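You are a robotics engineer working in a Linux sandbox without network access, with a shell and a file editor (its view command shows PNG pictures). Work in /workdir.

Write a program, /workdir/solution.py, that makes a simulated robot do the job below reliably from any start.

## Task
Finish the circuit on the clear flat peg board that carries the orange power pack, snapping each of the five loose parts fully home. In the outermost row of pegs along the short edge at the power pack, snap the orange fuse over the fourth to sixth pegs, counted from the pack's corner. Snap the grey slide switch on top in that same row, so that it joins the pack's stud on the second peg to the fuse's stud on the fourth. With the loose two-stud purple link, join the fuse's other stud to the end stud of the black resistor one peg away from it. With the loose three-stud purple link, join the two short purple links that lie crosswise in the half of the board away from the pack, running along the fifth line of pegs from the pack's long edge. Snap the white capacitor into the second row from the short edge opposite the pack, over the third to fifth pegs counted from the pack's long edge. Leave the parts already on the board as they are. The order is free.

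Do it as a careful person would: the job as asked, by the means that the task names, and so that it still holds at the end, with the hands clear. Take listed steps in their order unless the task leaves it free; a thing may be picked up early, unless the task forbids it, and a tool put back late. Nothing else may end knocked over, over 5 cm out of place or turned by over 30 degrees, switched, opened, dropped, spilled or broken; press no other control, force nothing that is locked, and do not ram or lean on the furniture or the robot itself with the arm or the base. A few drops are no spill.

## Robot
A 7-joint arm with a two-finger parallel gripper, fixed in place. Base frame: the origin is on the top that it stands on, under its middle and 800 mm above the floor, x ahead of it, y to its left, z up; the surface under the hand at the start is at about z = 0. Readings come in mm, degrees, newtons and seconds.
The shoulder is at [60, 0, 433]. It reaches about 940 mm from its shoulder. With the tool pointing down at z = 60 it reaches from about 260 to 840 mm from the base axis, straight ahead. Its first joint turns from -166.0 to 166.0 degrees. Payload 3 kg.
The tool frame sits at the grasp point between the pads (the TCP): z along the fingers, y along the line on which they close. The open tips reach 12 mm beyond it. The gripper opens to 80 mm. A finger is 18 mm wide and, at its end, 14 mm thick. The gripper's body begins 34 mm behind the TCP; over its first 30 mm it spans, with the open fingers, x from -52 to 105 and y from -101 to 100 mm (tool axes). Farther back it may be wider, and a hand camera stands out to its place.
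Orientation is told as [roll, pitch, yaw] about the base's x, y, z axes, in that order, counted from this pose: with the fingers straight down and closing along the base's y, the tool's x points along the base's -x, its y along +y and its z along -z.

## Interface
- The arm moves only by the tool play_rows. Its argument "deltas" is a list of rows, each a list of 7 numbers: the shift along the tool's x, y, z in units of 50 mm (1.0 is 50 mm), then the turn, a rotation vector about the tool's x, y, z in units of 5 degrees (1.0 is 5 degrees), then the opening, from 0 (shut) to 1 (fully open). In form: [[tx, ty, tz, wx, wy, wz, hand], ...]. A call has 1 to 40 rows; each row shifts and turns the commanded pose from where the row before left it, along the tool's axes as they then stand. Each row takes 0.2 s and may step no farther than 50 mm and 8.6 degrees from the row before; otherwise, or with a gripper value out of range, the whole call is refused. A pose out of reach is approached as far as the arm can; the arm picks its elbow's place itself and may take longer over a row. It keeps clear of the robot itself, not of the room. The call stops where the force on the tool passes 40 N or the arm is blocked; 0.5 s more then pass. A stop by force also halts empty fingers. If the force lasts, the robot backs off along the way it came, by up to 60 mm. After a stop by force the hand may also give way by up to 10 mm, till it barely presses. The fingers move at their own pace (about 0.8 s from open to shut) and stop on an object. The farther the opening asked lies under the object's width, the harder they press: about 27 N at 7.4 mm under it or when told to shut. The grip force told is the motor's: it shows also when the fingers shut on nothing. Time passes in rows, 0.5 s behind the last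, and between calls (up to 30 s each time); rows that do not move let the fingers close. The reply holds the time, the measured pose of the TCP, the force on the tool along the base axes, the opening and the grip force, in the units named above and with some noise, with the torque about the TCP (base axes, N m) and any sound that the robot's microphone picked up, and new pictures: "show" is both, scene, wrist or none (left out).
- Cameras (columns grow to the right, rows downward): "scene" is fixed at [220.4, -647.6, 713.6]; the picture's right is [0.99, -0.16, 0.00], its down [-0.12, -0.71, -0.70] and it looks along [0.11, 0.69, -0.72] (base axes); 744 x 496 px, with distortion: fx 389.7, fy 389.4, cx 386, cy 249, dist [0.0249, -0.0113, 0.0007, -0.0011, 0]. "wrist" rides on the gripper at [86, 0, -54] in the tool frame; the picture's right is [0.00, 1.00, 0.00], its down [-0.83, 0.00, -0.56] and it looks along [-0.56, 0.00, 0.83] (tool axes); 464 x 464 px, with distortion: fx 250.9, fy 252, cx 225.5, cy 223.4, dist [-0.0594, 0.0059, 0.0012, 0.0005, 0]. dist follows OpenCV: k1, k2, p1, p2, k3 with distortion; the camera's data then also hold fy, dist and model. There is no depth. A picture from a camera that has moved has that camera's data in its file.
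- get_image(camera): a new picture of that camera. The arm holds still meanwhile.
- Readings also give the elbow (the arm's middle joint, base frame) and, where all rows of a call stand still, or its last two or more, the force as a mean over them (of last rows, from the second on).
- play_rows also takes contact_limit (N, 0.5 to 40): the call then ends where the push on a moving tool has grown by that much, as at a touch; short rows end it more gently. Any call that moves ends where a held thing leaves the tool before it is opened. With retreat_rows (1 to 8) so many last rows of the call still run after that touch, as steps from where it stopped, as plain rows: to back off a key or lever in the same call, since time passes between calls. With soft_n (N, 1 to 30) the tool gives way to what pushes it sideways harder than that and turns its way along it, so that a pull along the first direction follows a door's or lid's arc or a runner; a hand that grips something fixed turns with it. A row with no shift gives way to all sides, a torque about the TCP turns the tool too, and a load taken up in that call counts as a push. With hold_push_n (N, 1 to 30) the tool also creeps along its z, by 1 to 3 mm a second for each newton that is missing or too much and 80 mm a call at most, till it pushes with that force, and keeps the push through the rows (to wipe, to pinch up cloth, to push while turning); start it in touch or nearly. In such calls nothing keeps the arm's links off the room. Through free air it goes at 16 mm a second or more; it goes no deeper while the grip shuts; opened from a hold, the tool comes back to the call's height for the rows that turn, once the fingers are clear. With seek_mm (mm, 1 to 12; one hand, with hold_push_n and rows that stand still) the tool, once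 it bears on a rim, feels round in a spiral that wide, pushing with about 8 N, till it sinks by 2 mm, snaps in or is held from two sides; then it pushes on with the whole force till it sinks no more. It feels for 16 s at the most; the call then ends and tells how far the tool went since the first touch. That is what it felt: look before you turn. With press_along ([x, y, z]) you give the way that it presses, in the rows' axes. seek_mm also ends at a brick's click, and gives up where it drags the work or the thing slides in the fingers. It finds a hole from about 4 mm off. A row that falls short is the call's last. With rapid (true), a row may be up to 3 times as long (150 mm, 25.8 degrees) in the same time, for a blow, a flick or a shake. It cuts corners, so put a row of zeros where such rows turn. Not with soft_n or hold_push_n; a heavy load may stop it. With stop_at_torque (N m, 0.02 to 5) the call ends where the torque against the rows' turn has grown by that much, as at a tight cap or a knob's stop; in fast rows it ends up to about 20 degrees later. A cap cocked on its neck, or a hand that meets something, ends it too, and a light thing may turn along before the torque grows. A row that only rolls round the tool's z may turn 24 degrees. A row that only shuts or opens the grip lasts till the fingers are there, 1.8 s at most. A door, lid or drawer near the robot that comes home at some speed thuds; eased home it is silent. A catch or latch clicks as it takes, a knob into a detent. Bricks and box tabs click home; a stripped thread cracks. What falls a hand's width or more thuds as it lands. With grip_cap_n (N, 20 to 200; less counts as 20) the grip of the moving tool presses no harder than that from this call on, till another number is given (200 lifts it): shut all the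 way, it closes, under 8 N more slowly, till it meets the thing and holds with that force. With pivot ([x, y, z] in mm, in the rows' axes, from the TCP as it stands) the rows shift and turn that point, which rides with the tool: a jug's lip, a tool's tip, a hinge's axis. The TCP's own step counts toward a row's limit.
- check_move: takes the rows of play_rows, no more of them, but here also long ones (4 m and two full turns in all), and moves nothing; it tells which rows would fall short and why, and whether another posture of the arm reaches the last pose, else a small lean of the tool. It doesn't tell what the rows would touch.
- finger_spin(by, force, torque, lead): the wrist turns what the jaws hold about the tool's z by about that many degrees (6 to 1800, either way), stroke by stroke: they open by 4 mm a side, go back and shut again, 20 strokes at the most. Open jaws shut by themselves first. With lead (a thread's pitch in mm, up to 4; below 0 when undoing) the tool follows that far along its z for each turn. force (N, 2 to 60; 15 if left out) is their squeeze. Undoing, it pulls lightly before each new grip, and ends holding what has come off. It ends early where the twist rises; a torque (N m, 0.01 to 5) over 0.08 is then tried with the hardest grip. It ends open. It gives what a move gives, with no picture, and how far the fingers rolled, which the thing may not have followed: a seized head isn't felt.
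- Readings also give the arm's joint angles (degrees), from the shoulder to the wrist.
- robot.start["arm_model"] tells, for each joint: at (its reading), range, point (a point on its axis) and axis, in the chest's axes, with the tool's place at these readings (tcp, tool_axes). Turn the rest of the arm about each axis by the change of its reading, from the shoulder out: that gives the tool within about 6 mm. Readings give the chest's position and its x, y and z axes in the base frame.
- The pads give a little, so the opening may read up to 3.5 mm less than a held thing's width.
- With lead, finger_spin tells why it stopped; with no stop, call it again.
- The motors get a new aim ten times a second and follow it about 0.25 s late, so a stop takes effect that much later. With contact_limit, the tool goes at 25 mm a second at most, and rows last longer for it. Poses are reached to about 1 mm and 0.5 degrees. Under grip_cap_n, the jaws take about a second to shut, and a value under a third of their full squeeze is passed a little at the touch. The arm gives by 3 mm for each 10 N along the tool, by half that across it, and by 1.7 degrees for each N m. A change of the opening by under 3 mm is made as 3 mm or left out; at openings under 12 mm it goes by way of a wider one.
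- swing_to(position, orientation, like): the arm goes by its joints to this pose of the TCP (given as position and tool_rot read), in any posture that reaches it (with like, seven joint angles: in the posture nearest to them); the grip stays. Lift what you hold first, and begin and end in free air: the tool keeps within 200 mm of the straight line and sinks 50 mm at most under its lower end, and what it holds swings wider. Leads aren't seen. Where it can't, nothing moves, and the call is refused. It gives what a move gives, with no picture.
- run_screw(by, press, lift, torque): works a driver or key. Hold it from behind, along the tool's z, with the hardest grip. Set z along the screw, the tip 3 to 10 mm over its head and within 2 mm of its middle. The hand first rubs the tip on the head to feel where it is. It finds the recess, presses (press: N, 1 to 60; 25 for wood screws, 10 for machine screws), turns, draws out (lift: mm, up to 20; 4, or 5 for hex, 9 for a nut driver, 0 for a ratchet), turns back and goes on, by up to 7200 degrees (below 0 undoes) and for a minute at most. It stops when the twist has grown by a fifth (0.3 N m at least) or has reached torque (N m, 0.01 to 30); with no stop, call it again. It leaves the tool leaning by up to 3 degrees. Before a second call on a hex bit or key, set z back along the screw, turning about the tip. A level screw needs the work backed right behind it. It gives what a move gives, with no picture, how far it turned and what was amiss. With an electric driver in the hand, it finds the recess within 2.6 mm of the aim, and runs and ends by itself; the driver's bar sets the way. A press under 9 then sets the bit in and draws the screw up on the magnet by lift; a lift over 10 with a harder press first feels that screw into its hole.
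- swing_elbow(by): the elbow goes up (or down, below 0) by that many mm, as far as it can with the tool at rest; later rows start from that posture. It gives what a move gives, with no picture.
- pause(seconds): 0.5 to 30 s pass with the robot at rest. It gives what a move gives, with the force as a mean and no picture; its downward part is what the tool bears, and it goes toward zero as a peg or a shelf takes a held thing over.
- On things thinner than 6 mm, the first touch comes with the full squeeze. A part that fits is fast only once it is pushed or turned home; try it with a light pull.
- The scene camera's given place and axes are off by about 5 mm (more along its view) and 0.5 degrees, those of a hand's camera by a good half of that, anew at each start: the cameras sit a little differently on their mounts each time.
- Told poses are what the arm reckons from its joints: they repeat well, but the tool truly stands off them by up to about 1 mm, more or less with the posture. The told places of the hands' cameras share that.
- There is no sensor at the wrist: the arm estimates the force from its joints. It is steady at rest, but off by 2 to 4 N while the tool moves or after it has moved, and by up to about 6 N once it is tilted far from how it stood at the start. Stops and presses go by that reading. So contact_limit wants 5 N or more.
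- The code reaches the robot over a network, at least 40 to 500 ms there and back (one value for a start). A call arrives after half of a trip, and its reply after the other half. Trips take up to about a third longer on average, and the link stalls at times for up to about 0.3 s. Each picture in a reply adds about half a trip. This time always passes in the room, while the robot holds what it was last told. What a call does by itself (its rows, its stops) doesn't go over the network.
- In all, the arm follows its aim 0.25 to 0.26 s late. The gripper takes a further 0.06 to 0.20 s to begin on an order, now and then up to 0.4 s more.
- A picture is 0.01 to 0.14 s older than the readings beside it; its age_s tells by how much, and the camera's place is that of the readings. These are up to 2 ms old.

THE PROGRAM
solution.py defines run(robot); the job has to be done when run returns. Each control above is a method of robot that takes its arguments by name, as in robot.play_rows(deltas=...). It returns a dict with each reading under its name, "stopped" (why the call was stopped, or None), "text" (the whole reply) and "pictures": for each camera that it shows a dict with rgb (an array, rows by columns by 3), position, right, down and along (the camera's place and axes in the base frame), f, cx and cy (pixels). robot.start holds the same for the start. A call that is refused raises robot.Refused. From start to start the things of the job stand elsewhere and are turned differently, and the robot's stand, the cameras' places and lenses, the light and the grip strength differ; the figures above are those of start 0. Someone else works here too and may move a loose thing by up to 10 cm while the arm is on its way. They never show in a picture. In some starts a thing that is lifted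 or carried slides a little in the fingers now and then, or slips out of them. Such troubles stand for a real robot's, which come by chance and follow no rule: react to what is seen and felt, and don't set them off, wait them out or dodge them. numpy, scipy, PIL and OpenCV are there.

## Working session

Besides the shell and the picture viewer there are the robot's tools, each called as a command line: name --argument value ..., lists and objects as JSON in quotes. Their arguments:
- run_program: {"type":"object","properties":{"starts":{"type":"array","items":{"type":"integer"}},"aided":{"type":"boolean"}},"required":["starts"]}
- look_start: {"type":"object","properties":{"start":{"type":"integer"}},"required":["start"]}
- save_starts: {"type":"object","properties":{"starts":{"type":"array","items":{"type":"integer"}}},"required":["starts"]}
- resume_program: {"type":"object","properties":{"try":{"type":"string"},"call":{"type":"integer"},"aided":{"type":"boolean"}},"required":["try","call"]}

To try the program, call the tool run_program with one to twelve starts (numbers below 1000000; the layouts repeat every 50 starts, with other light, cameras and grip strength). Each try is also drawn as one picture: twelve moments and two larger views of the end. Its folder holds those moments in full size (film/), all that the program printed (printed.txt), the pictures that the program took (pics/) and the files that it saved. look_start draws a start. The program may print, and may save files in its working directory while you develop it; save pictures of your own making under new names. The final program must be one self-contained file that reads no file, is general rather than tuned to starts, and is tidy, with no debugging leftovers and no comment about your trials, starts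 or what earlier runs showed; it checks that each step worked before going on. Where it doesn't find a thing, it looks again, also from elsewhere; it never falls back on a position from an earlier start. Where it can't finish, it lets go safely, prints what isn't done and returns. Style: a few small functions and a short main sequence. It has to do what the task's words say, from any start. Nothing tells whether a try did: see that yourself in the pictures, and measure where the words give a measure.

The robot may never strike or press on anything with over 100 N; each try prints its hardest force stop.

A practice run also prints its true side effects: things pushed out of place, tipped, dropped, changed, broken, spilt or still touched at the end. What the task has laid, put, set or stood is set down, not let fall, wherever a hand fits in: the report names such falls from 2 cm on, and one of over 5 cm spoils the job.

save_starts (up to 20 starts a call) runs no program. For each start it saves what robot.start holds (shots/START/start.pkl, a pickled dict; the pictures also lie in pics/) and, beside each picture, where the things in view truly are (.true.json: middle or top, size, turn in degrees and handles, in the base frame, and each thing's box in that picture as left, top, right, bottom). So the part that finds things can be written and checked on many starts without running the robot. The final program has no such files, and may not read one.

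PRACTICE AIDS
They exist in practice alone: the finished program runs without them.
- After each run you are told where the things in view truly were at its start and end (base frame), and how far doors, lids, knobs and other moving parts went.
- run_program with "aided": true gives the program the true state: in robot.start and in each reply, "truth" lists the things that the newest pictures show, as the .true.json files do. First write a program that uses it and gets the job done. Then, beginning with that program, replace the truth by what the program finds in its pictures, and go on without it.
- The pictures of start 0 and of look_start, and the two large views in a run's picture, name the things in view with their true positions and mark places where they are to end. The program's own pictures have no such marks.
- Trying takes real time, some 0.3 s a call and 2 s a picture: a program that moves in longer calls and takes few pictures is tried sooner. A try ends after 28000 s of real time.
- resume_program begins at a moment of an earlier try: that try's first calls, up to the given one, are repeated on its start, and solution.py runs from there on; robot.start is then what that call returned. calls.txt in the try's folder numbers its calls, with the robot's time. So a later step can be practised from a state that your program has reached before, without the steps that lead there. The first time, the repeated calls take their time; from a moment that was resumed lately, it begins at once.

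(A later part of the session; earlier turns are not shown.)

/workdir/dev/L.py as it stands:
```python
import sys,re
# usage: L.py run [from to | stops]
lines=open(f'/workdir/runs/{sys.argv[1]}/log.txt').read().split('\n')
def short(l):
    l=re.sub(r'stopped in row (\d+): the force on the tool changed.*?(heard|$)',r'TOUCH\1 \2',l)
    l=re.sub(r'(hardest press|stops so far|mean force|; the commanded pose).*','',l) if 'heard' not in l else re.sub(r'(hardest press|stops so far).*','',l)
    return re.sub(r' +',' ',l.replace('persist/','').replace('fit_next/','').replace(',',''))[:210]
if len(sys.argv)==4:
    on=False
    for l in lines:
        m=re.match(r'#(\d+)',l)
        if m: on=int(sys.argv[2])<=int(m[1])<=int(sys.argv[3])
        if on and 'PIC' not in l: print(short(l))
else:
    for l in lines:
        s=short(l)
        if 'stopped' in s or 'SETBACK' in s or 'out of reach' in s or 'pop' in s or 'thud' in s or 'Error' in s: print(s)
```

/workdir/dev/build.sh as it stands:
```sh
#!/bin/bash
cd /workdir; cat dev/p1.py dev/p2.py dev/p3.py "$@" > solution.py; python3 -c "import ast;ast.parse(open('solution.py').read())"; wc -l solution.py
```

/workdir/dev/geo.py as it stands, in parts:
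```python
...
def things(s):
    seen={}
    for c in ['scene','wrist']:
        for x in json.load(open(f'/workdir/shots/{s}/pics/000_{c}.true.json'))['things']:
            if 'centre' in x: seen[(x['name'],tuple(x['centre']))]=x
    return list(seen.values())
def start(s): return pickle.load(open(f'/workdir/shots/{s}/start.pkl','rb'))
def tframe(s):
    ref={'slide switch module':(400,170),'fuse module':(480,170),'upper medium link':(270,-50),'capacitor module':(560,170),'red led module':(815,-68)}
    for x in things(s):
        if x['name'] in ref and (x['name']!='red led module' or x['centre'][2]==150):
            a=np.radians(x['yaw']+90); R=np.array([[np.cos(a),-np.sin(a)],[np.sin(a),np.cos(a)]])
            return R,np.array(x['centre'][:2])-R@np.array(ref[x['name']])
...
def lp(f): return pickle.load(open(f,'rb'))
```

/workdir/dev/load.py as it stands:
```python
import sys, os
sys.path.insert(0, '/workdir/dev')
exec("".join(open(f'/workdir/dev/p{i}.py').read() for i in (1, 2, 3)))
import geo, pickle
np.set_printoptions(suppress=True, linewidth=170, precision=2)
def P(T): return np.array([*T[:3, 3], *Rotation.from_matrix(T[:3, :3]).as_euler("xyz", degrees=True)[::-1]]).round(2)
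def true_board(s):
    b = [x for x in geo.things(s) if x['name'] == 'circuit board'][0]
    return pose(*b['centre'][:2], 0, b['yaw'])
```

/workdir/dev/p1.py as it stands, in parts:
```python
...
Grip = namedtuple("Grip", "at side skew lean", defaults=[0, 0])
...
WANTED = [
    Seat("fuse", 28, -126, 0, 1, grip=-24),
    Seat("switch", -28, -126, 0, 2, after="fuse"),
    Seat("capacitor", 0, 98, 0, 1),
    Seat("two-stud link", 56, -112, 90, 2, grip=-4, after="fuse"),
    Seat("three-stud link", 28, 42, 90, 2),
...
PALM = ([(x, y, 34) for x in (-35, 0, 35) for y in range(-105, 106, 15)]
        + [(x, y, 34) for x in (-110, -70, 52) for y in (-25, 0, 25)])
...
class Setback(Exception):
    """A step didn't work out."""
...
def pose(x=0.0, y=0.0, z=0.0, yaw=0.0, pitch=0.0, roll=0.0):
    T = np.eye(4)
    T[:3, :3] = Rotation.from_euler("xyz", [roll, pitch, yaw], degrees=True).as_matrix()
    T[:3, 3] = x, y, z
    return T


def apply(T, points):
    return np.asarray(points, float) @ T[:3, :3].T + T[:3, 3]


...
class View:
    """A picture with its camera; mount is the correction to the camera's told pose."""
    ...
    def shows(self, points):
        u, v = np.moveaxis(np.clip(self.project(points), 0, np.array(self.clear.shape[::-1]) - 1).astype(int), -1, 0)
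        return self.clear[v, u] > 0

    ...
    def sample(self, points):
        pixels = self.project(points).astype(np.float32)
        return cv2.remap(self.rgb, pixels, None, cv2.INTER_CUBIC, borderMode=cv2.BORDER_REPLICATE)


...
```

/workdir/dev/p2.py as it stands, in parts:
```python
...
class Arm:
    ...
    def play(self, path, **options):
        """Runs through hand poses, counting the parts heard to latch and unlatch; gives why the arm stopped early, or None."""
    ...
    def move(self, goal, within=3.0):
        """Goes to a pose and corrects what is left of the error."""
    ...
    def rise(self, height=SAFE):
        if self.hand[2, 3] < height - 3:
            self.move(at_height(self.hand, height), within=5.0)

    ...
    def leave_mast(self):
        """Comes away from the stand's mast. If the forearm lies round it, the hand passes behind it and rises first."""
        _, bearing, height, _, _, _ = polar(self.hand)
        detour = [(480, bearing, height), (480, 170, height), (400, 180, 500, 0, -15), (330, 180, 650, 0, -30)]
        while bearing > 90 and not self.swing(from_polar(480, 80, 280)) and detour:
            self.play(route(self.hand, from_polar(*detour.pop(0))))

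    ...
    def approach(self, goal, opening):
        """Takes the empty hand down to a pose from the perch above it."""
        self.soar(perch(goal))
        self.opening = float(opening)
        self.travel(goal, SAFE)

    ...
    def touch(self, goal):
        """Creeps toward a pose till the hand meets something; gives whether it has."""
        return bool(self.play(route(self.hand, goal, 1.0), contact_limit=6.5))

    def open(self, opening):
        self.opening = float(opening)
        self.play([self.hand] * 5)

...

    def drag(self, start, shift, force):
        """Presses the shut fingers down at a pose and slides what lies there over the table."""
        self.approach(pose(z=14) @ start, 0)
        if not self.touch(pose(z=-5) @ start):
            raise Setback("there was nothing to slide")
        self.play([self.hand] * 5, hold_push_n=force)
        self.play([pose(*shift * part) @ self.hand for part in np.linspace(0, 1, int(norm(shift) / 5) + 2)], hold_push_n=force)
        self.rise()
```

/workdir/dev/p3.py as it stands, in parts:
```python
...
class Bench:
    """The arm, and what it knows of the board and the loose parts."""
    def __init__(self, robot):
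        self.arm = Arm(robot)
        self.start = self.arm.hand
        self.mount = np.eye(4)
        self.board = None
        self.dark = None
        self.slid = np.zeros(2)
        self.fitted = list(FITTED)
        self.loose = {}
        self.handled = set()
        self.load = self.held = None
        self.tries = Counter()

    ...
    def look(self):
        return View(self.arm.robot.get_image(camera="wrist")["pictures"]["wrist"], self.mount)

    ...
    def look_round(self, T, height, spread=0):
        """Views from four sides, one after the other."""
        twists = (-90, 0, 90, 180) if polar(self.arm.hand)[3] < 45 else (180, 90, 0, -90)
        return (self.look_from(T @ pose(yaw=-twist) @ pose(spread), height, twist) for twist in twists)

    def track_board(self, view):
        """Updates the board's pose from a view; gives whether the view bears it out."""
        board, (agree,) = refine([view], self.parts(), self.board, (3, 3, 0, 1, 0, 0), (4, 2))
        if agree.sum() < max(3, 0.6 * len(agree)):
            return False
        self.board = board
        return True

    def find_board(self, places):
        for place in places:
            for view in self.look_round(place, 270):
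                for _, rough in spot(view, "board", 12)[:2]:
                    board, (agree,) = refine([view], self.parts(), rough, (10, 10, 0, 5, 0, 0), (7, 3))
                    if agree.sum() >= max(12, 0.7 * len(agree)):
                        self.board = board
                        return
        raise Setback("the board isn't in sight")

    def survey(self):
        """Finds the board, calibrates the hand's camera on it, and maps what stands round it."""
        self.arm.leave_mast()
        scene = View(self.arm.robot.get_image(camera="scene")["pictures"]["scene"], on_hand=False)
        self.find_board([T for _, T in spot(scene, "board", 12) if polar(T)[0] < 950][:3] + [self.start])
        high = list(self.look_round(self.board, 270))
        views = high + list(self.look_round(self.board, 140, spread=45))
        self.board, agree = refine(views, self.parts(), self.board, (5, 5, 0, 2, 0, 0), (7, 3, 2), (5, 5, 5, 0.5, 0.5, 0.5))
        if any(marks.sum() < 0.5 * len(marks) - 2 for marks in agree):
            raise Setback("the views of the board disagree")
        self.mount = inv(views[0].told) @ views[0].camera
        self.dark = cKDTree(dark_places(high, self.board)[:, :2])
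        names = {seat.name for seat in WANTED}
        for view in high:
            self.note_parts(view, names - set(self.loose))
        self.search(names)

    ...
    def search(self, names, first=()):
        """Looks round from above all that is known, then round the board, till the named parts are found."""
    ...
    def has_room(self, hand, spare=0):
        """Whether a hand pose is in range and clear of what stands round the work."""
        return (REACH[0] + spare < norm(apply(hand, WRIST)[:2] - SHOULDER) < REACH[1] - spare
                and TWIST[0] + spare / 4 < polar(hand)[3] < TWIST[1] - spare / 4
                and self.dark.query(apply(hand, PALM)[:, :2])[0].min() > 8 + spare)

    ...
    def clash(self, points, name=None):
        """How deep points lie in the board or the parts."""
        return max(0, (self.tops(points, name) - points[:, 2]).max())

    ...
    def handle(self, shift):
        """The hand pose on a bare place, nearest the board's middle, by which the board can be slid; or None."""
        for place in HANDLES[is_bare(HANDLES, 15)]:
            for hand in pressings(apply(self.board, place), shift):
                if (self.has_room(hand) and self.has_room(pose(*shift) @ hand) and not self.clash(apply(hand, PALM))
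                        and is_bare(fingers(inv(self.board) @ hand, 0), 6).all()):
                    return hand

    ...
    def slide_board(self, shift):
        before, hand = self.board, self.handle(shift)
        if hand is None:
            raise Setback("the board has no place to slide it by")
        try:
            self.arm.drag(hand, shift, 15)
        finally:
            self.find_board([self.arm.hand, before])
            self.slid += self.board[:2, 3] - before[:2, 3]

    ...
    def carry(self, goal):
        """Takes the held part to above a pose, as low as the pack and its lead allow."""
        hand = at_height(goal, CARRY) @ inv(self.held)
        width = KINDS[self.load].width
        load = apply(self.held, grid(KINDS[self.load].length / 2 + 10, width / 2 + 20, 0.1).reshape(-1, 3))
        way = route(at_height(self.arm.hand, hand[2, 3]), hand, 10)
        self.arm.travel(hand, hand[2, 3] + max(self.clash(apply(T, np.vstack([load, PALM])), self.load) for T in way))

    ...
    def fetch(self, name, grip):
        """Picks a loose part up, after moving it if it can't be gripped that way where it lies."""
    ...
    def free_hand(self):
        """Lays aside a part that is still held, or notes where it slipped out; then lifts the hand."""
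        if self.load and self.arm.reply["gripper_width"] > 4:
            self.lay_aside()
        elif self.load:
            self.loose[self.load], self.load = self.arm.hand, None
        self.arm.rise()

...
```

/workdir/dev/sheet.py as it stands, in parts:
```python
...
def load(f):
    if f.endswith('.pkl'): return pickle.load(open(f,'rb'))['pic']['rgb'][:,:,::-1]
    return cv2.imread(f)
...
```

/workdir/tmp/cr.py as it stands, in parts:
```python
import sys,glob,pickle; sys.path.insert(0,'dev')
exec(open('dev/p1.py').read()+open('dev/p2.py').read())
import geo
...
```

resume_program --try "runs/026_start5" --call 121 --aided true

```text
start 5: the program ran to its end; ended at 347 s after 12 calls; force stops 0; side effects: work board is still touched; picture: runs/029_start5/film.png
truly, at the start (base frame, mm): circuit board middle [537.0, 601.0, 4.0], turned 113.0 degrees; slide switch module middle [130.0, 550.0, 5.0], turned 0.0 degrees; short link middle [230.0, 420.0, 5.0], turned 0.0 degrees
truly, at the end (base frame, mm): circuit board middle [540.0, 610.0, 4.0], turned 118.0 degrees; capacitor module middle [453.0, 565.0, 10.0], turned -63.0 degrees; upper medium link middle [490.0, 616.0, 17.0], turned -62.0 degrees; short link middle [459.0, 615.0, 10.0], turned 118.0 degrees; short link middle [521.0, 616.0, 10.0], turned 118.0 degrees; tapped resistor middle [541.0, 579.0, 10.0], turned 118.0 degrees; tapped resistor middle [502.0, 653.0, 10.0], turned 118.0 degrees; short link middle [578.0, 599.0, 17.0], turned 118.0 degrees; short link middle [539.0, 673.0, 17.0], turned 118.0 degrees; lower medium link middle [590.0, 605.0, 10.0], turned 118.0 degrees; tapped resistor middle [589.0, 668.0, 10.0], turned 118.0 degrees; short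 link middle [622.0, 606.0, 10.0], turned 118.0 degrees; resistor module middle [576.0, 693.0, 10.0], turned 118.0 degrees; short link middle [601.0, 674.0, 17.0], turned 118.0 degrees; jack plug middle [646.0, 575.0, 35.0], turned 118.0 degrees; power pack middle [660.0, 595.0, 16.0], turned 118.0 degrees
{} [396.0, 463.2, 16.2] [3.2, 5.1, 12.8] 
{} [484.8, 580.2, 15.4] [-2.4, -4.1, 11.9] 
{} [395.7, 462.9, 15.9] [2.0, 3.7, 14.6] 
{} [484.5, 580.4, 15.3] [-1.1, -2.2, 11.6] 
{} [395.8, 463.3, 16.0] [4.3, 5.5, 13.6] 
{} [484.3, 580.0, 15.3] [-3.1, -0.5, 12.9] 
{'hold_push_n': 9} [394.8, 462.0, 16.5] [2.0, 6.4, 9.6] 
{'hold_push_n': 9} [484.0, 579.5, 15.8] [-3.2, -3.4, 9.0] 
{'hold_push_n': 9} [394.8, 461.2, 16.6] [2.0, 2.8, 9.3] 
{'hold_push_n': 9} [484.0, 579.7, 16.1] [-2.7, -3.9, 9.7] 
{'hold_push_n': 9} [394.5, 462.2, 16.5] [2.2, 3.9, 9.4] 
{'hold_push_n': 9} [484.1, 579.6, 15.7] [-4.0, -3.3, 9.3]
```

```bash
cd /workdir; python3 dev/L.py 026_start14 232 262 | cut -c1-135
```

```text
 refine capacitor [623.11 442.67 0.03 -24.63 0. 0. ] d [ 0.04 0.3 0.03 -0.27 0. 0. ] ['3/4'] 
#233 fetch/pick/move t348.0 [622.8 443.0 20.5] [0.0 -0.1 155.6] F [-0.8 1.3 0.6] w 30.0 0.1 
#234 fetch/pick/touch t349.9 [623.6 442.3 14.3] [0.3 0.4 155.1] F [-1.3 1.6 0.2] w 30.0 0.0 
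#235 fetch/pick/move t350.9 [622.8 442.9 14.3] [0.1 -0.1 155.6] F [-0.8 1.8 0.1] w 30.0 0.2 
#236 fetch/pick/open t352.8 [622.8 442.8 15.3] [-0.4 0.1 155.6] F [-0.9 1.6 0.3] w 21.5 26.4 
#237 carry/travel/rise/move t354.1 [622.6 442.6 50.0] [-0.2 -0.1 155.5] F [0.5 1.9 -0.5] w 21.5 26.0 
#238 place/carry/travel/move t357.0 [794.9 109.8 50.4] [0.0 -0.1 84.5] F [0.0 2.2 0.6] w 0.0 19.6 stopped in row 12: the held thing lef
!! SETBACK stopped in row 12: the held thing left the tool
#239 free_hand/rise/move t358.2 [794.8 109.7 94.8] [0.0 0.0 84.5] F [-0.9 0.9 -0.2] w 0.0 19.9 
#240 locate/look_from/soar/move t359.5 [782.6 108.0 150.3] [0.0 -0.1 84.5] F [-1.0 1.4 0.6] w 0.0 19.3 
#241 locate/look_from/soar/swing t362.2 [484.4 150.1 150.1] [-0.2 -0.1 109.2] F [0.8 1.0 0.5] w 0.0 19.5 
 seen three-stud link [(1.49 [485.0 151.0 0.0 44.0])]
 seen two-stud link [(1.38 [495.0 160.0 0.0 44.0])]
#243 pick/approach/soar/swing t364.9 [485.5 151.2 149.7] [0.1 -0.2 43.9] F [0.1 0.8 -0.8] w 0.0 19.1 
#244 pick/approach/travel/move t366.2 [485.0 149.8 94.8] [0.1 -0.1 43.9] F [-1.8 2.1 1.0] w 21.1 0.0 
#245 pick/approach/travel/move t367.4 [484.2 150.4 59.8] [0.1 0.4 44.0] F [-0.1 1.4 1.0] w 21.1 0.1 
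 refine three-stud link [ 484.88 150.45 -0.08 -135.12 0. 0. ] d [ 0.29 -0.13 -0.08 0.88 0. 0. ] ['5/5'] 
#247 fetch/pick/move t368.9 [486.1 150.4 27.0] [-0.5 -0.1 44.9] F [-0.6 1.2 0.3] w 21.1 0.2 
#248 fetch/pick/move t369.9 [484.5 150.7 26.9] [0.1 -0.2 45.0] F [-0.1 0.7 -0.1] w 21.1 0.0 
 refine three-stud link [ 485.01 150.62 0.02 -135.18 0. 0. ] d [-0.2 -0.03 0.02 -0.06 0. 0. ] ['5/5'] 
#250 fetch/pick/move t371.2 [484.6 150.4 20.6] [0.1 0.3 44.9] F [-0.5 0.3 0.5] w 21.1 0.0 
#251 fetch/pick/touch t373.3 [485.9 150.2 14.3] [0.1 -0.2 45.0] F [0.6 2.0 0.5] w 21.1 0.0 
#252 fetch/pick/move t374.4 [485.2 151.5 14.0] [0.1 0.1 44.6] F [-0.4 1.2 0.1] w 21.1 0.1 
#253 fetch/pick/move t375.4 [484.4 150.6 15.0] [0.1 0.1 44.6] F [0.1 0.8 0.2] w 21.1 0.0 
#254 fetch/pick/move t376.5 [485.0 149.8 14.9] [-0.4 0.2 45.1] F [0.2 1.5 -0.3] w 21.1 0.0 
#255 fetch/pick/move t377.5 [485.2 151.1 13.9] [0.0 -0.4 45.1] F [-0.1 1.0 -0.4] w 21.1 0.0 
#256 fetch/pick/open t379.4 [485.2 151.1 13.9] [0.0 -0.4 44.6] F [0.1 1.5 -0.4] w 12.2 25.5 
#257 carry/travel/rise/move t380.6 [485.3 151.5 76.0] [0.0 -0.3 44.6] F [-0.6 1.5 -1.0] w 12.2 26.2 
#258 place/carry/travel/move t385.1 [744.2 44.6 74.8] [-0.2 0.1 164.7] F [-1.1 1.5 0.3] w 12.2 26.1 
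#259 place/carry/travel/move t386.2 [743.2 44.1 49.6] [0.2 -0.2 164.6] F [-0.9 1.4 -0.3] w 12.2 25.9 
 refine board [ 710.68 81.91 0. -105.31 0. 0. ] d [0.29 0.14 0. 0.09 0. 0. ] ['7/7'] 
 refine three-stud link [742.99 44.16 35.67 -15.65 0.12 -0.2 ] d [-0.17 0.05 -0.03 -0.25 -0.08 -0. ] ['5/5'] 
#261 place/move t387.7 [744.4 43.6 33.0] [0.2 -0.2 165.1] F [-0.5 2.3 -0.4] w 12.2 25.6 
 refine board [ 710.33 82.01 0. -105.35 0. 0. ] d [-0. -0.36 0. -0.04 0. 0. ] ['1/1'] 
 refine three-stud link [743.93 43.74 19.07 -15.11 0.15 -0.2 ] d [-0.27 0.01 0. 0.03 0.03 0. ] ['5/5'] 
```

```bash
cd /workdir; cat > tmp/mv.py <<'E'
exec(open('/workdir/dev/load.py').read())
import glob,re
REF={'three-stud link':(270,-50),'two-stud link':(270,70),'switch':(400,170),'fuse':(480,170),'capacitor':(560,170)}
for f in sorted(glob.glob('runs/*/log.txt')):
    s=int(re.search(r'start(\d+)',f)[1])%50
    if s>=20: continue
    R,t=geo.tframe(s); txt=open(f).read(); out=[]
    m=re.search(r'refine board \[\s*(\S+)\s+(\S+)',txt)
    if not m: continue
    out.append(('board',round(norm(np.array([float(m[1]),float(m[2])])-true_board(s)[:2,3]))))
    for n,p in REF.items():
        m=re.search(rf'refine {n} \[\s*(\S+)\s+(\S+)',txt)
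        if m: out.append((n[:3],round(norm(np.array([float(m[1]),float(m[2])])-(R@p+t)))))
    print(f[5:-8],*[f'{a}:{b}' for a,b in out])
E
python3 tmp/mv.py
```

```text
007_start13 board:0 thr:0 fus:0
011_start13 board:1 thr:0 two:0 swi:0 fus:0 cap:1
012_start0 board:5 thr:15
012_start14 board:2 two:0 swi:1 fus:1
012_start2 board:4 thr:0 two:0 swi:0 fus:0
012_start4 board:4 thr:0 two:1 swi:1 fus:0 cap:0
012_start7 board:3 thr:1
017_start0 board:5 swi:1 fus:1 cap:1
017_start14 board:2 two:1 swi:1 fus:1
017_start7 board:4 thr:74 two:1 swi:1 fus:1 cap:0
018_start7 board:0 swi:479 fus:426
026_start0 board:5 thr:1 two:1 swi:1 fus:1 cap:2
026_start14 board:2 thr:1 two:1 swi:1 fus:1 cap:1
026_start5 board:3 thr:1 two:1 swi:2 fus:1 cap:1
026_start7 board:4 thr:1 two:1 swi:1 fus:1 cap:1
```

```bash
cd /workdir; python3 - <<'E'
def rep(a,b):
    global p
    assert p.count(a)==1,(p.count(a),a)
    p=p.replace(a,b)
p=open('dev/p2.py').read()
a=p.index('    def drag(')
p=p[:a]+'''    def drag(self, start, shift):
        """Presses the shut fingers down at a pose and slides what lies there over the table."""
        self.open(0)
        self.move(pose(z=14) @ start)
        if not self.touch(pose(z=-5) @ start):
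            raise Setback("there was nothing to slide")
        self.play([self.hand] * 5, hold_push_n=13)
        self.play([pose(*shift * part) @ self.hand for part in np.linspace(0, 1, int(norm(shift) / 5) + 2)])
        self.rise()
'''
rep('''        detour = [(480, bearing, height), (480, 170, height), (400, 180, 500, 0, -15), (330, 180, 650, 0, -30)]
''','''        detour = [(480, bearing, height), (480, 170, height)] + [(400, 180, 500, 0, -15), (330, 180, 650, 0, -30)] * 4
''')
open('dev/p2.py','w').write(p)
p=open('dev/p3.py').read()
rep('''        self.start = self.arm.hand
''','''        self.start = None
''')
rep('''        self.arm.leave_mast()
''','''        self.arm.leave_mast()
        self.start = self.arm.hand
''')
rep('''    def find_board(self, places):''','''    def check_board(self, view):
        if not self.track_board(view):
            self.find_board([self.board])
            raise Setback("the board has moved")

    def find_board(self, places):''')
rep('''        before, hand = self.board, self.handle(shift)
        if hand is None:
            raise Setback("the board has no place to slide it by")
        try:
            self.arm.drag(hand, shift, 15)
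''','''        hand = self.handle(shift)
        if hand is None:
            raise Setback("the board has no place to slide it by")
        self.arm.approach(pose(z=60) @ hand, 80)
        self.check_board(self.look())
        before = self.board
        try:
            self.arm.drag(hand, shift)
''')
open('dev/p3.py','w').write(p)
E
cat > dev/x1.py <<'E'

def run(robot):
    import json
    b = Bench(robot); b.survey(); arm = b.arm
    rng = np.random.default_rng(int(abs(robot.start["position"][0]) * 10))
    notes = []
    for seat in [WANTED[i] for i in rng.permutation(5)]:
        try:
            b.free_hand()
            b.fetch(seat.name, Grip(seat.grip, 180))
            for _ in range(99):
                goal = b.board @ pose(rng.uniform(-70, 80), rng.uniform(-120, 120), 0, rng.uniform(0, 360))
                if b.has_room(goal @ inv(b.held), 10) and not b.clash(apply(goal @ pose(z=36) @ inv(b.held), PALM)) and all(norm((T - goal)[:2, 3]) > 70 for T in b.loose.values()): break
            b.carry(goal)
            a = rng.uniform(0, 360); v = np.array([np.cos(a), np.sin(a)]) * rng.choice([0, 25])
            arm.move(pose(*-v * 2.5) @ arm.hand)
            rows = arm.rows([pose(*v * k) @ arm.hand for k in range(1, 5)])
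            for r in rows: r[6] = 0.5
            arm.reply = robot.play_rows(deltas=rows); arm.opening = 80.0; b.load = None
            b.loose[seat.name] = goal @ pose(z=10)
            files = []
            for h, sp in ((240, 0), (150, 45)):
                for v in b.look_round(goal, h, sp): files.append(_spy.n)
            notes.append(dict(name=seat.name, files=files, board=b.board, mount=b.mount, goal=goal))
        except Setback as e: print(e)
    pickle.dump(notes, open("notes.pkl", "wb"))
E
cat dev/p1.py dev/p2.py dev/p3.py dev/x1.py dev/dbg.py > solution.py
```

```text
(no output)
```

run_program --starts '[13,63,16,66,9,60]' --aided true

```text
start 13: the program ran to its end; ended at 383 s after 198 calls; force stops 0; side effects: none; picture: runs/030_start13/film.png
truly, at the start (base frame, mm): circuit board middle [479.0, 560.0, 4.0], turned 33.0 degrees; lead middle [457.0, 417.0, 43.0]; upper medium link middle [350.0, 320.0, 5.0], turned 0.0 degrees; jack plug middle [453.0, 452.0, 35.0], turned 33.0 degrees; power pack middle [474.0, 440.0, 16.0], turned 33.0 degrees; short link middle [481.0, 478.0, 10.0], turned 33.0 degrees; short link middle [230.0, 320.0, 5.0], turned 0.0 degrees; short link middle [548.0, 504.0, 17.0], turned 33.0 degrees; lower medium link middle [478.0, 510.0, 10.0], turned 33.0 degrees; short link middle [470.0, 521.0, 17.0], turned 33.0 degrees; tapped resistor middle [540.0, 516.0, 10.0], turned 33.0 degrees; resistor module middle [564.0, 531.0, 10.0], turned 33.0 degrees; tapped resistor middle [448.0, 557.0, 10.0], turned 33.0 degrees; short link middle [541.0, 567.0, 17.0], turned 33.0 degrees; short link middle [483.0, 579.0, 10.0], turned 33.0 degrees; fan middle [378.0, -185.0, 51.0], turned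 to -0.0 degrees (shut 0.0, open 360.0)
truly, at the end (base frame, mm): circuit board middle [479.0, 560.0, 4.0], turned 33.0 degrees; short link middle [541.0, 567.0, 17.0], turned 33.0 degrees; upper medium link middle [564.0, 531.0, 21.0], turned 32.0 degrees; short link middle [548.0, 504.0, 17.0], turned 33.0 degrees; tapped resistor middle [540.0, 516.0, 10.0], turned 33.0 degrees; resistor module middle [564.0, 531.0, 10.0], turned 33.0 degrees; tapped resistor middle [519.0, 602.0, 10.0], turned 33.0 degrees; short link middle [483.0, 579.0, 10.0], turned 33.0 degrees; short link middle [470.0, 521.0, 17.0], turned 33.0 degrees; lower medium link middle [478.0, 510.0, 10.0], turned 33.0 degrees; tapped resistor middle [448.0, 557.0, 10.0], turned 33.0 degrees; short link middle [438.0, 551.0, 14.0], turned 83.0 degrees; main switch middle [508.0, 459.0, 19.0], slid to -0.0 (shut 0.0, open 6.0); short link middle [481.0, 478.0, 10.0], turned 33.0 degrees; slide switch module middle [504.0, 459.0, 12.0], turned 170.0 degrees; short link middle [477.0, 642.0, 10.0], turned 33.0 degrees
truly, parts that move: fan turns from 0 (shut) to 360 (open) degrees: -0 at the start, -0 to -0 on the way, -0 at the end; main switch slides from 0 (shut) to 6 (open) mm: 0 at the start, 0 to 0 on the way, -0 at the end

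start 63: the program ran to its end; ended at 349 s after 199 calls; force stops 0; side effects: link f tipped; link h tipped; work board was pushed out of place; picture: runs/030_start63/film.png
truly, at the start (base frame, mm): circuit board middle [479.0, 560.0, 4.0], turned 33.0 degrees; main switch middle [127.0, 450.0, 12.0], slid to 0.0 (shut 0.0, open 6.0); slide switch module middle [130.0, 450.0, 5.0], turned 0.0 degrees; fuse module middle [130.0, 530.0, 5.0], turned 0.0 degrees; capacitor module middle [130.0, 610.0, 6.0], turned 0.0 degrees; short link middle [230.0, 320.0, 5.0], turned 0.0 degrees
truly, at the end (base frame, mm): circuit board middle [480.0, 485.0, 4.0], turned 29.0 degrees; capacitor module middle [400.0, 486.0, 10.0], turned 119.0 degrees; main switch middle [424.0, 539.0, 17.0], slid to 0.0 (shut 0.0, open 6.0); slide switch module middle [420.0, 538.0, 11.0], turned 158.0 degrees; tapped resistor middle [449.0, 484.0, 10.0], turned 29.0 degrees; short link middle [441.0, 451.0, 11.0], turned 100.0 degrees; short link middle [469.0, 447.0, 17.0], turned 29.0 degrees; short link middle [486.0, 505.0, 10.0], turned 29.0 degrees; jack plug middle [447.0, 379.0, 36.0], turned 25.0 degrees; lower medium link middle [476.0, 435.0, 10.0], turned 29.0 degrees; short link middle [483.0, 567.0, 10.0], turned 29.0 degrees; short link middle [477.0, 404.0, 10.0], turned 29.0 degrees; lead middle [447.0, 345.0, 43.0]; tapped resistor middle [523.0, 525.0, 10.0], turned 29.0 degrees; power pack middle [467.0, 366.0, 16.0], turned 29.0 degrees; short link middle [543.0, 488.0, 17.0], turned 29.0 degrees
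truly, parts that move: main switch slides from 0 (shut) to 6 (open) mm: 0 at the start, 0 to 0 on the way, 0 at the end

start 16: the program ran to its end; ended at 446 s after 262 calls; force stops 0; side effects: none; picture: runs/030_start16/film.png
truly, at the start (base frame, mm): circuit board middle [619.0, 203.0, 4.0], turned -164.0 degrees; tapped resistor middle [569.0, 174.0, 10.0], turned -164.0 degrees; short link middle [598.0, 124.0, 10.0], turned -164.0 degrees; short link middle [558.0, 214.0, 17.0], turned -164.0 degrees; short link middle [609.0, 186.0, 10.0], turned -164.0 degrees; resistor module middle [546.0, 255.0, 10.0], turned -164.0 degrees; tapped resistor middle [650.0, 197.0, 10.0], turned -164.0 degrees; tapped resistor middle [573.0, 263.0, 10.0], turned -164.0 degrees; short link middle [569.0, 276.0, 17.0], turned -164.0 degrees; short link middle [638.0, 237.0, 17.0], turned -164.0 degrees; lower medium link middle [634.0, 251.0, 10.0], turned -164.0 degrees; short link middle [640.0, 282.0, 10.0], turned -164.0 degrees; red led module middle [815.0, 182.0, 150.0], turned -90.0 degrees; jack plug middle [675.0, 299.0, 35.0], turned -164.0 degrees; short link middle [803.0, 210.0, 110.0], turned -90.0 degrees; power pack middle [659.0, 317.0, 16.0], turned -164.0 degrees
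truly, at the end (base frame, mm): circuit board middle [619.0, 203.0, 4.0], turned -164.0 degrees; jack plug middle [675.0, 299.0, 35.0], turned -164.0 degrees; short link middle [638.0, 237.0, 17.0], turned -164.0 degrees; lower medium link middle [634.0, 251.0, 10.0], turned -164.0 degrees; lead middle [681.0, 334.0, 43.0]; short link middle [640.0, 282.0, 10.0], turned -164.0 degrees; short link middle [633.0, 294.0, 12.0], turned 105.0 degrees; capacitor module middle [576.0, 218.0, 19.0], turned -173.0 degrees; tapped resistor middle [650.0, 197.0, 10.0], turned -164.0 degrees; short link middle [569.0, 276.0, 17.0], turned -164.0 degrees; power pack middle [659.0, 317.0, 16.0], turned -164.0 degrees; tapped resistor middle [573.0, 263.0, 10.0], turned -164.0 degrees; short link middle [609.0, 186.0, 10.0], turned -164.0 degrees; short link middle [558.0, 214.0, 17.0], turned -164.0 degrees; resistor module middle [546.0, 255.0, 10.0], turned -164.0 degrees; short link middle [803.0, 238.0, 110.0], turned -90.0 degrees
truly, parts that move: main switch slides from 0 (shut) to 6 (open) mm: 0 at the start, 0 to 0 on the way, 0 at the end

start 66: the program ran to its end; ended at 430 s after 271 calls; force stops 0; side effects: link h tipped; picture: runs/030_start66/film.png
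truly, at the start (base frame, mm): circuit board middle [619.0, 203.0, 4.0], turned -164.0 degrees; short link middle [558.0, 214.0, 17.0], turned -164.0 degrees; short link middle [569.0, 276.0, 17.0], turned -164.0 degrees; resistor module middle [546.0, 255.0, 10.0], turned -164.0 degrees; tapped resistor middle [573.0, 263.0, 10.0], turned -164.0 degrees; tapped resistor middle [569.0, 174.0, 10.0], turned -164.0 degrees; short link middle [609.0, 186.0, 10.0], turned -164.0 degrees; short link middle [638.0, 237.0, 17.0], turned -164.0 degrees; lower medium link middle [634.0, 251.0, 10.0], turned -164.0 degrees; jack plug middle [675.0, 299.0, 35.0], turned -164.0 degrees; short link middle [598.0, 124.0, 10.0], turned -164.0 degrees; short link middle [640.0, 282.0, 10.0], turned -164.0 degrees; tapped resistor middle [650.0, 197.0, 10.0], turned -164.0 degrees; lead middle [681.0, 334.0, 43.0]; power pack middle [659.0, 317.0, 16.0], turned -164.0 degrees; red led module middle [815.0, 182.0, 150.0], turned -90.0 degrees
truly, at the end (base frame, mm): circuit board middle [619.0, 203.0, 4.0], turned -164.0 degrees; upper medium link middle [523.0, 263.0, 8.0], turned -162.0 degrees; resistor module middle [546.0, 255.0, 10.0], turned -164.0 degrees; short link middle [558.0, 214.0, 17.0], turned -164.0 degrees; short link middle [569.0, 276.0, 17.0], turned -164.0 degrees; tapped resistor middle [573.0, 263.0, 10.0], turned -164.0 degrees; tapped resistor middle [569.0, 174.0, 10.0], turned -164.0 degrees; short link middle [609.0, 186.0, 10.0], turned -164.0 degrees; main switch middle [439.0, 393.0, 12.0], slid to 0.0 (shut 0.0, open 6.0); slide switch module middle [439.0, 390.0, 5.0], turned -78.0 degrees; short link middle [638.0, 237.0, 17.0], turned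 -164.0 degrees; lower medium link middle [634.0, 251.0, 10.0], turned -164.0 degrees; fuse module middle [618.0, 330.0, 12.0], turned 129.0 degrees; short link middle [640.0, 282.0, 10.0], turned -164.0 degrees; short link middle [598.0, 124.0, 10.0], turned -164.0 degrees; tapped resistor middle [650.0, 197.0, 10.0], turned -164.0 degrees
truly, parts that move: main switch slides from 0 (shut) to 6 (open) mm: 0 at the start, 0 to 0 on the way, 0 at the end
# 143 stopped in row 4: the held thing left the tool; the commanded pose is now the measured one

start 9: the program ran to its end; ended at 310 s after 183 calls; force stops 0; side effects: link h tipped; picture: runs/030_start9/film.png
truly, at the start (base frame, mm): circuit board middle [474.0, -287.0, 4.0], turned -51.0 degrees; fuse module middle [480.0, 170.0, 5.0], turned -90.0 degrees; capacitor module middle [560.0, 170.0, 6.0], turned -90.0 degrees; main switch middle [400.0, 173.0, 12.0], slid to 0.0 (shut 0.0, open 6.0); slide switch module middle [400.0, 170.0, 5.0], turned -90.0 degrees; short link middle [803.0, -12.0, 110.0], turned -90.0 degrees; short link middle [270.0, 70.0, 5.0], turned -90.0 degrees; short link middle [803.0, -40.0, 110.0], turned -90.0 degrees; medium link middle [781.0, 72.0, 43.0], turned -90.0 degrees; red led module middle [815.0, -68.0, 150.0], turned -90.0 degrees; upper medium link middle [270.0, -50.0, 5.0], turned -90.0 degrees; tapped resistor middle [467.0, -257.0, 10.0], turned -51.0 degrees; short link middle [555.0, -276.0, 10.0], turned -51.0 degrees; short link middle [435.0, -283.0, 17.0], turned -51.0 degrees; jack plug middle [363.0, -273.0, 35.0], turned -51.0 degrees; short link middle [494.0, -289.0, 10.0], turned -51.0 degrees
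truly, at the end (base frame, mm): circuit board middle [474.0, -287.0, 4.0], turned -51.0 degrees; fuse module middle [603.0, -251.0, 9.0], turned 82.0 degrees; short link middle [555.0, -276.0, 10.0], turned -51.0 degrees; main switch middle [519.0, -249.0, 19.0], slid to -0.0 (shut 0.0, open 6.0); slide switch module middle [516.0, -251.0, 12.0], turned -144.0 degrees; tapped resistor middle [520.0, -322.0, 10.0], turned -51.0 degrees; short link middle [494.0, -289.0, 10.0], turned -51.0 degrees; short link middle [487.0, -348.0, 17.0], turned -51.0 degrees; tapped resistor middle [467.0, -257.0, 10.0], turned -51.0 degrees; short link middle [435.0, -283.0, 17.0], turned -51.0 degrees; resistor module middle [454.0, -375.0, 10.0], turned -51.0 degrees; lower medium link middle [424.0, -292.0, 10.0], turned -51.0 degrees; tapped resistor middle [437.0, -353.0, 10.0], turned -51.0 degrees; short link middle [426.0, -362.0, 17.0], turned -51.0 degrees; short link middle [393.0, -298.0, 10.0], turned -51.0 degrees; jack plug middle [363.0, -273.0, 35.0], turned -51.0 degrees
truly, parts that move: main switch slides from 0 (shut) to 6 (open) mm: 0 at the start, 0 to 0 on the way, -0 at the end
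# 56 stopped in row 4: the held thing left the tool; the commanded pose is now the measured one
# 167 stopped in row 2: the held thing left the tool; the commanded pose is now the measured one
# 183 stopped in row 28: the held thing left the tool; the commanded pose is now the measured one

start 60: the program ran to its end; ended at 449 s after 266 calls; force stops 0; side effects: pack lead was pushed out of place; picture: runs/030_start60/film.png
truly, at the start (base frame, mm): circuit board middle [235.0, -529.0, 4.0], turned 148.0 degrees; jack plug middle [344.0, -506.0, 35.0], turned 148.0 degrees; lead middle [374.0, -487.0, 43.0]; short link middle [256.0, -443.0, 17.0], turned 148.0 degrees; short link middle [273.0, -520.0, 17.0], turned 148.0 degrees; short link middle [202.0, -475.0, 17.0], turned 148.0 degrees; tapped resistor middle [248.0, -455.0, 10.0], turned 148.0 degrees; resistor module middle [224.0, -440.0, 10.0], turned 148.0 degrees; lower medium link middle [281.0, -508.0, 10.0], turned 148.0 degrees; short link middle [308.0, -492.0, 10.0], turned 148.0 degrees; power pack middle [346.0, -482.0, 16.0], turned 148.0 degrees; short link middle [216.0, -533.0, 10.0], turned 148.0 degrees; tapped resistor middle [251.0, -556.0, 10.0], turned 148.0 degrees; tapped resistor middle [180.0, -511.0, 10.0], turned 148.0 degrees; short link middle [162.0, -566.0, 10.0], turned 148.0 degrees; red led module middle [564.0, -588.0, 150.0], turned -135.0 degrees
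truly, at the end (base frame, mm): circuit board middle [157.0, -589.0, 4.0], turned 131.0 degrees; upper medium link middle [234.0, -435.0, 5.0], turned -118.0 degrees; short link middle [203.0, -513.0, 17.0], turned 131.0 degrees; resistor module middle [174.0, -501.0, 10.0], turned 131.0 degrees; tapped resistor middle [192.0, -522.0, 10.0], turned 131.0 degrees; main switch middle [265.0, -571.0, 34.0], slid to 0.0 (shut 0.0, open 6.0); capacitor module middle [238.0, -564.0, 18.0], turned -78.0 degrees; slide switch module middle [267.0, -572.0, 27.0], turned 59.0 degrees; short link middle [142.0, -528.0, 17.0], turned 131.0 degrees; short link middle [238.0, -575.0, 10.0], turned 131.0 degrees; jack plug middle [268.0, -600.0, 35.0], turned 126.0 degrees; lower medium link middle [208.0, -583.0, 10.0], turned 131.0 degrees; power pack middle [277.0, -578.0, 16.0], turned 131.0 degrees; lead middle [302.0, -596.0, 38.0]; short link middle [197.0, -592.0, 17.0], turned 131.0 degrees; tapped resistor middle [110.0, -556.0, 10.0], turned 131.0 degrees
truly, parts that move: main switch slides from 0 (shut) to 6 (open) mm: 0 at the start, 0 to 0 on the way, 0 at the end
```

```bash
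cd /workdir; for s in 66 9; do for n in $(grep "left the" runs/030_start$s/log.txt | grep -o "^#[0-9]*" | tr -d '#'); do python3 dev/L.py 030_start$s $((n-2)) $n | grep "^#" | cut -c1-125; echo; done; done; cat > tmp/t8.py <<'E'
exec(open('/workdir/dev/load.py').read())
import glob
for s in (63,60):
    last=None
    for f in sorted(glob.glob(f'runs/030_start{s}/v*.pkl')):
        b=[x for x in geo.lp(f)['truth'] or [] if x['name']=='circuit board']
        if b and (last is None or norm(np.subtract(b[0]['centre'],last))>2): last=b[0]['centre']; print(s,f[-8:],last)
print([x for x in geo.lp(f)['truth'] if 'switch mod' in x['name'] or 'capac' in x['name']])
E
python3 tmp/t8.py
```

```text
#141 fetch/pick/open t238.2 [400.5 418.7 14.9] [-0.3 -0.4 90.0] F [-0.5 0.4 0.5] w 21.2 33.2 
#142 carry/travel/rise/move t239.5 [400.3 419.3 51.2] [-0.3 -0.4 89.9] F [-0.9 0.7 -1.3] w 21.2 32.7 
#143 carry/travel/move t241.0 [491.3 353.7 51.0] [0.2 0.0 106.3] F [0.3 -0.3 -0.4] w 0.0 22.9 stopped in row 4: the held thin

#54 fetch/pick/open t117.7 [560.4 170.3 14.7] [0.0 0.2 90.0] F [0.3 0.4 -0.3] w 21.2 26.1 
#55 carry/travel/rise/move t119.0 [560.7 170.2 51.0] [0.0 0.2 90.0] F [-0.9 0.2 -1.9] w 21.2 25.4 
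#56 carry/travel/move t120.5 [573.7 40.5 50.9] [-0.1 0.0 107.5] F [-0.2 0.0 0.2] w 0.0 19.7 stopped in row 4: the held thing 

#165 carry/travel/rise/move t281.6 [270.1 -49.7 51.4] [0.0 32.1 0.4] F [-1.0 -1.9 0.6] w 12.5 25.9 
#166 lay_aside/carry/travel/move t283.4 [390.6 -59.7 52.5] [0.0 31.7 0.5] F [-1.4 -1.2 1.6] w 12.5 26.2 
#167 fetch/move_aside/lay_aside/move t284.3 [390.6 -60.0 27.6] [0.0 32.3 0.4] F [-1.4 -0.6 -0.1] w 0.0 20.4 stopped in row 2:

#181 fetch/pick/open t302.7 [480.4 194.2 14.7] [0.2 -0.4 90.1] F [0.2 -1.0 -0.4] w 21.5 25.9 
#182 carry/travel/rise/move t304.1 [480.6 193.7 75.7] [0.3 -0.4 90.1] F [0.1 -0.6 -0.2] w 21.5 26.3 
#183 carry/travel/move t310.3 [598.4 -281.7 76.7] [0.1 0.0 -97.8] F [0.2 -0.4 0.0] w 0.0 20.5 stopped in row 28: the held thi

63 v002.pkl [479.0, 560.0, 4.0]
63 v116.pkl [447.0, 488.0, 113.0]
63 v118.pkl [488.0, 482.0, 111.0]
63 v120.pkl [480.0, 485.0, 4.0]
60 v001.pkl [235.0, -529.0, 4.0]
60 v178.pkl [157.0, -589.0, 4.0]
[{'name': 'capacitor module', 'centre': [238.0, -564.0, 18.0], 'size': [78.0, 22.0, 11.0], 'yaw': -78.0, 'tilt': 16, 'foot_top_z': [1.0, 35.0]}, {'name': 'slide switch module', 'centre': [267.0, -572.0, 27.0], 'size': [78.0, 22.0, 10.0], 'yaw': 59.0, 'tilt': 24, 'foot_top_z': [7.0, 46.0]}]
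```

```bash
cd /workdir; python3 dev/L.py 030_start63 109 119 | grep "^#" | cut -c1-125; python3 dev/L.py 030_start60 171 177 | grep "^#"| cut -c1-125; python3 - <<'E'
exec(open('/workdir/dev/load.py').read())
ims=[geo.lp(f'runs/030_start{s}/v{n}.pkl')['pic']['rgb'][:,:,::-1] for s,n in ((63,116),(63,118),(60,178))]
cv2.imwrite('tmp/a.png',np.hstack(ims))
for s,p in ((63,(479,560,33)),(60,(235,-529,148))):
    print([ (x['name'],x['centre'],x.get('size'),x.get('foot_top_z')) for x in geo.things(s) if x['name'] in('lead','jack plug','power pack')])
E
```

```text
#109 carry/travel/move t204.2 [473.4 457.5 75.9] [0.0 0.4 62.1] F [0.4 1.2 1.4] w 12.2 31.1 
#110 carry/travel/move t205.4 [473.5 457.2 51.7] [-0.1 -0.2 61.6] F [0.3 0.6 -0.4] w 12.2 31.1 
#111 move t206.8 [536.0 464.6 51.1] [-0.1 -0.2 61.6] F [1.1 0.3 0.7] w 12.2 30.7 
#112 t208.4 [436.2 452.6 51.9] [-0.2 -0.3 61.6] F [0.5 1.3 0.6] w 40.0 0.0 
#113 look_from/soar/rise/move t209.8 [436.1 452.5 94.2] [-0.1 -0.2 61.6] F [1.0 -1.4 -0.7] w 79.9 0.0 
#114 look_from/soar/move t211.2 [436.1 452.3 150.3] [0.1 0.1 61.7] F [0.0 1.3 -1.3] w 79.9 0.2 
#115 look_from/soar/swing t214.8 [473.8 457.1 239.7] [0.1 0.0 -42.0] F [-0.6 0.3 -0.6] w 79.9 0.1 
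#117 look_from/soar/swing t218.2 [473.0 457.3 239.5] [0.1 0.1 48.1] F [0.7 0.6 -0.2] w 79.9 0.1 
#119 look_from/soar/swing t221.8 [473.7 457.2 240.3] [0.0 0.1 137.8] F [-0.2 -0.3 1.4] w 79.9 0.1 heard: thud
#171 carry/travel/move t300.8 [260.7 -564.6 52.7] [0.2 0.1 -138.1] F [-0.6 5.6 22.6] w 21.4 28.2 
#172 move t301.9 [260.6 -564.7 52.7] [0.2 0.1 -138.1] F [-0.7 5.5 22.6] w 21.4 28.1 
#173 t304.6 [261.1 -564.6 53.4] [0.2 0.1 -138.1] F [-3.1 1.1 0.8] w 40.2 0.2 
#174 look_from/soar/rise/move t305.9 [259.0 -561.7 83.1] [-0.8 0.5 -138.1] F [0.2 -0.9 1.2] w 80.0 0.1 
#175 look_from/soar/rise/move t307.0 [261.1 -565.2 95.3] [-0.1 0.4 -138.1] F [-0.6 2.4 -0.9] w 80.0 0.1 
#176 look_from/soar/move t308.4 [260.8 -564.9 149.7] [0.2 0.1 -138.1] F [-1.9 0.6 0.1] w 80.0 0.1 
#177 look_from/soar/swing t310.1 [260.9 -563.8 239.5] [0.0 0.0 -160.5] F [-0.2 -0.3 -0.2] w 80.0 0.0 
[]
[('jack plug', [344.0, -506.0, 35.0], [8.0, 8.0, 38.0], [16.0, 54.0]), ('lead', [374.0, -487.0, 43.0], None, None), ('power pack', [346.0, -482.0, 16.0], [47.0, 77.0, 23.0], [5.0, 28.0])]
```

View /workdir/tmp/a.png

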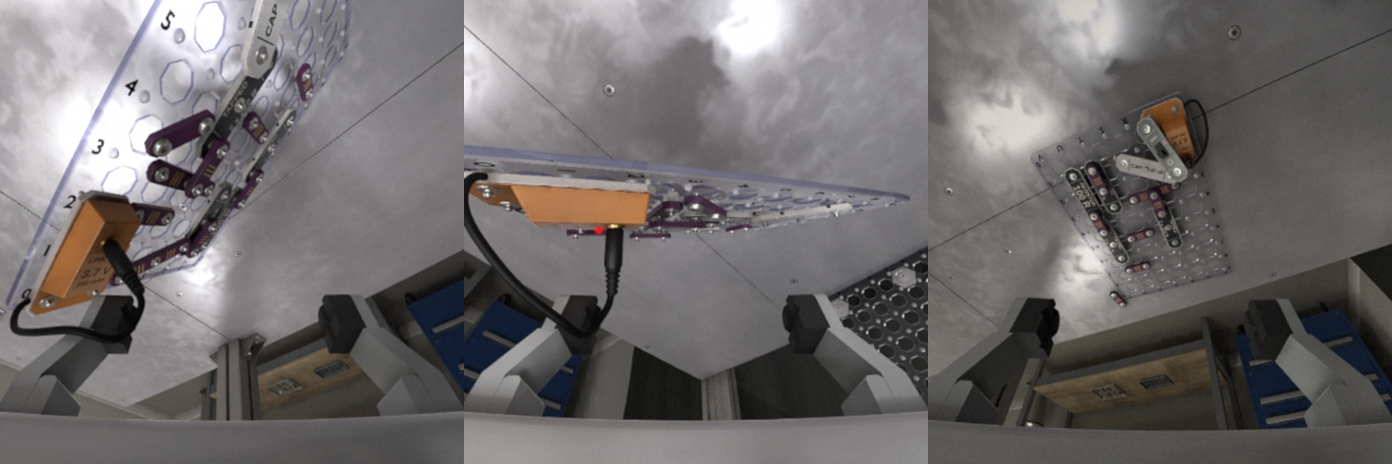

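```bash
cd /workdir; cat > tmp/t9.py <<'E'
exec(open('/workdir/dev/load.py').read())
import glob,re
for run in ('030_start13','030_start16','030_start9','026_start7','026_start0'):
    txt=open(f'runs/{run}/log.txt').read()
    m=[l for l in txt.split('\n') if 'refine board' in l and l.count('/')>=8][0]
    v=[np.array(x.split(),float) for x in re.findall(r'\[([-\d. ]+)\]',m)]
    B=pose(*v[0]); mount=pose(*v[2])
    ns=[int(x) for x in re.findall(r'#(\d+) [a-z_/]*survey/look_from/look PIC',txt)][:8]
    views=[View(geo.lp(f'runs/{run}/v{n:03d}.pkl')['pic'],mount) for n in ns]
    X,Y,Z=np.mgrid[-135:-40:1.5,-175:-50:1.5,32:100:1.5]; pts=np.stack([X,Y,Z],-1).reshape(X.shape[0],-1,3)
    dark=0;seen=0
    for w in views:
        W=apply(B,pts); s=w.shows(W); g=w.sample(W).max(-1); dark=dark+s*(g<0.45*np.median(w.rgb)); seen=seen+s
    ok=(seen>=4)&(dark>=seen-0.5); q=pts[ok]
    print(run,len(views),len(q),q.min(0),q.max(0))
    print('   ',[(y,q[abs(q[:,1]-y)<3][:,[0,2]].mean(0).round().tolist()) for y in range(-160,-60,10) if (abs(q[:,1]-y)<3).any()])
E
python3 tmp/t9.py
```

```text
030_start13 8 12 [-79.5 -77.5  32. ] [-79.5 -76.   50. ]
    [(-80, [-80.0, 36.0])]
030_start16 8 110 [ -99.  -113.5   32. ] [-78.  -74.5  63.5]
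    [(-110, [-98.0, 52.0]), (-100, [-93.0, 59.0]), (-90, [-88.0, 63.0]), (-80, [-81.0, 49.0])]
030_start9 8 103 [ -93. -100.   32.] [-78.  -74.5  62. ]
    [(-100, [-92.0, 60.0]), (-80, [-80.0, 39.0])]
026_start7 8 239 [-103.5 -124.    32. ] [-78.  -74.5  65. ]
    [(-120, [-102.0, 41.0]), (-110, [-98.0, 54.0]), (-100, [-93.0, 60.0]), (-90, [-88.0, 62.0]), (-80, [-81.0, 44.0])]
026_start0 8 46 [-82.5 -79.   32. ] [-79.5 -74.5  57.5]
    [(-80, [-82.0, 43.0])]
```

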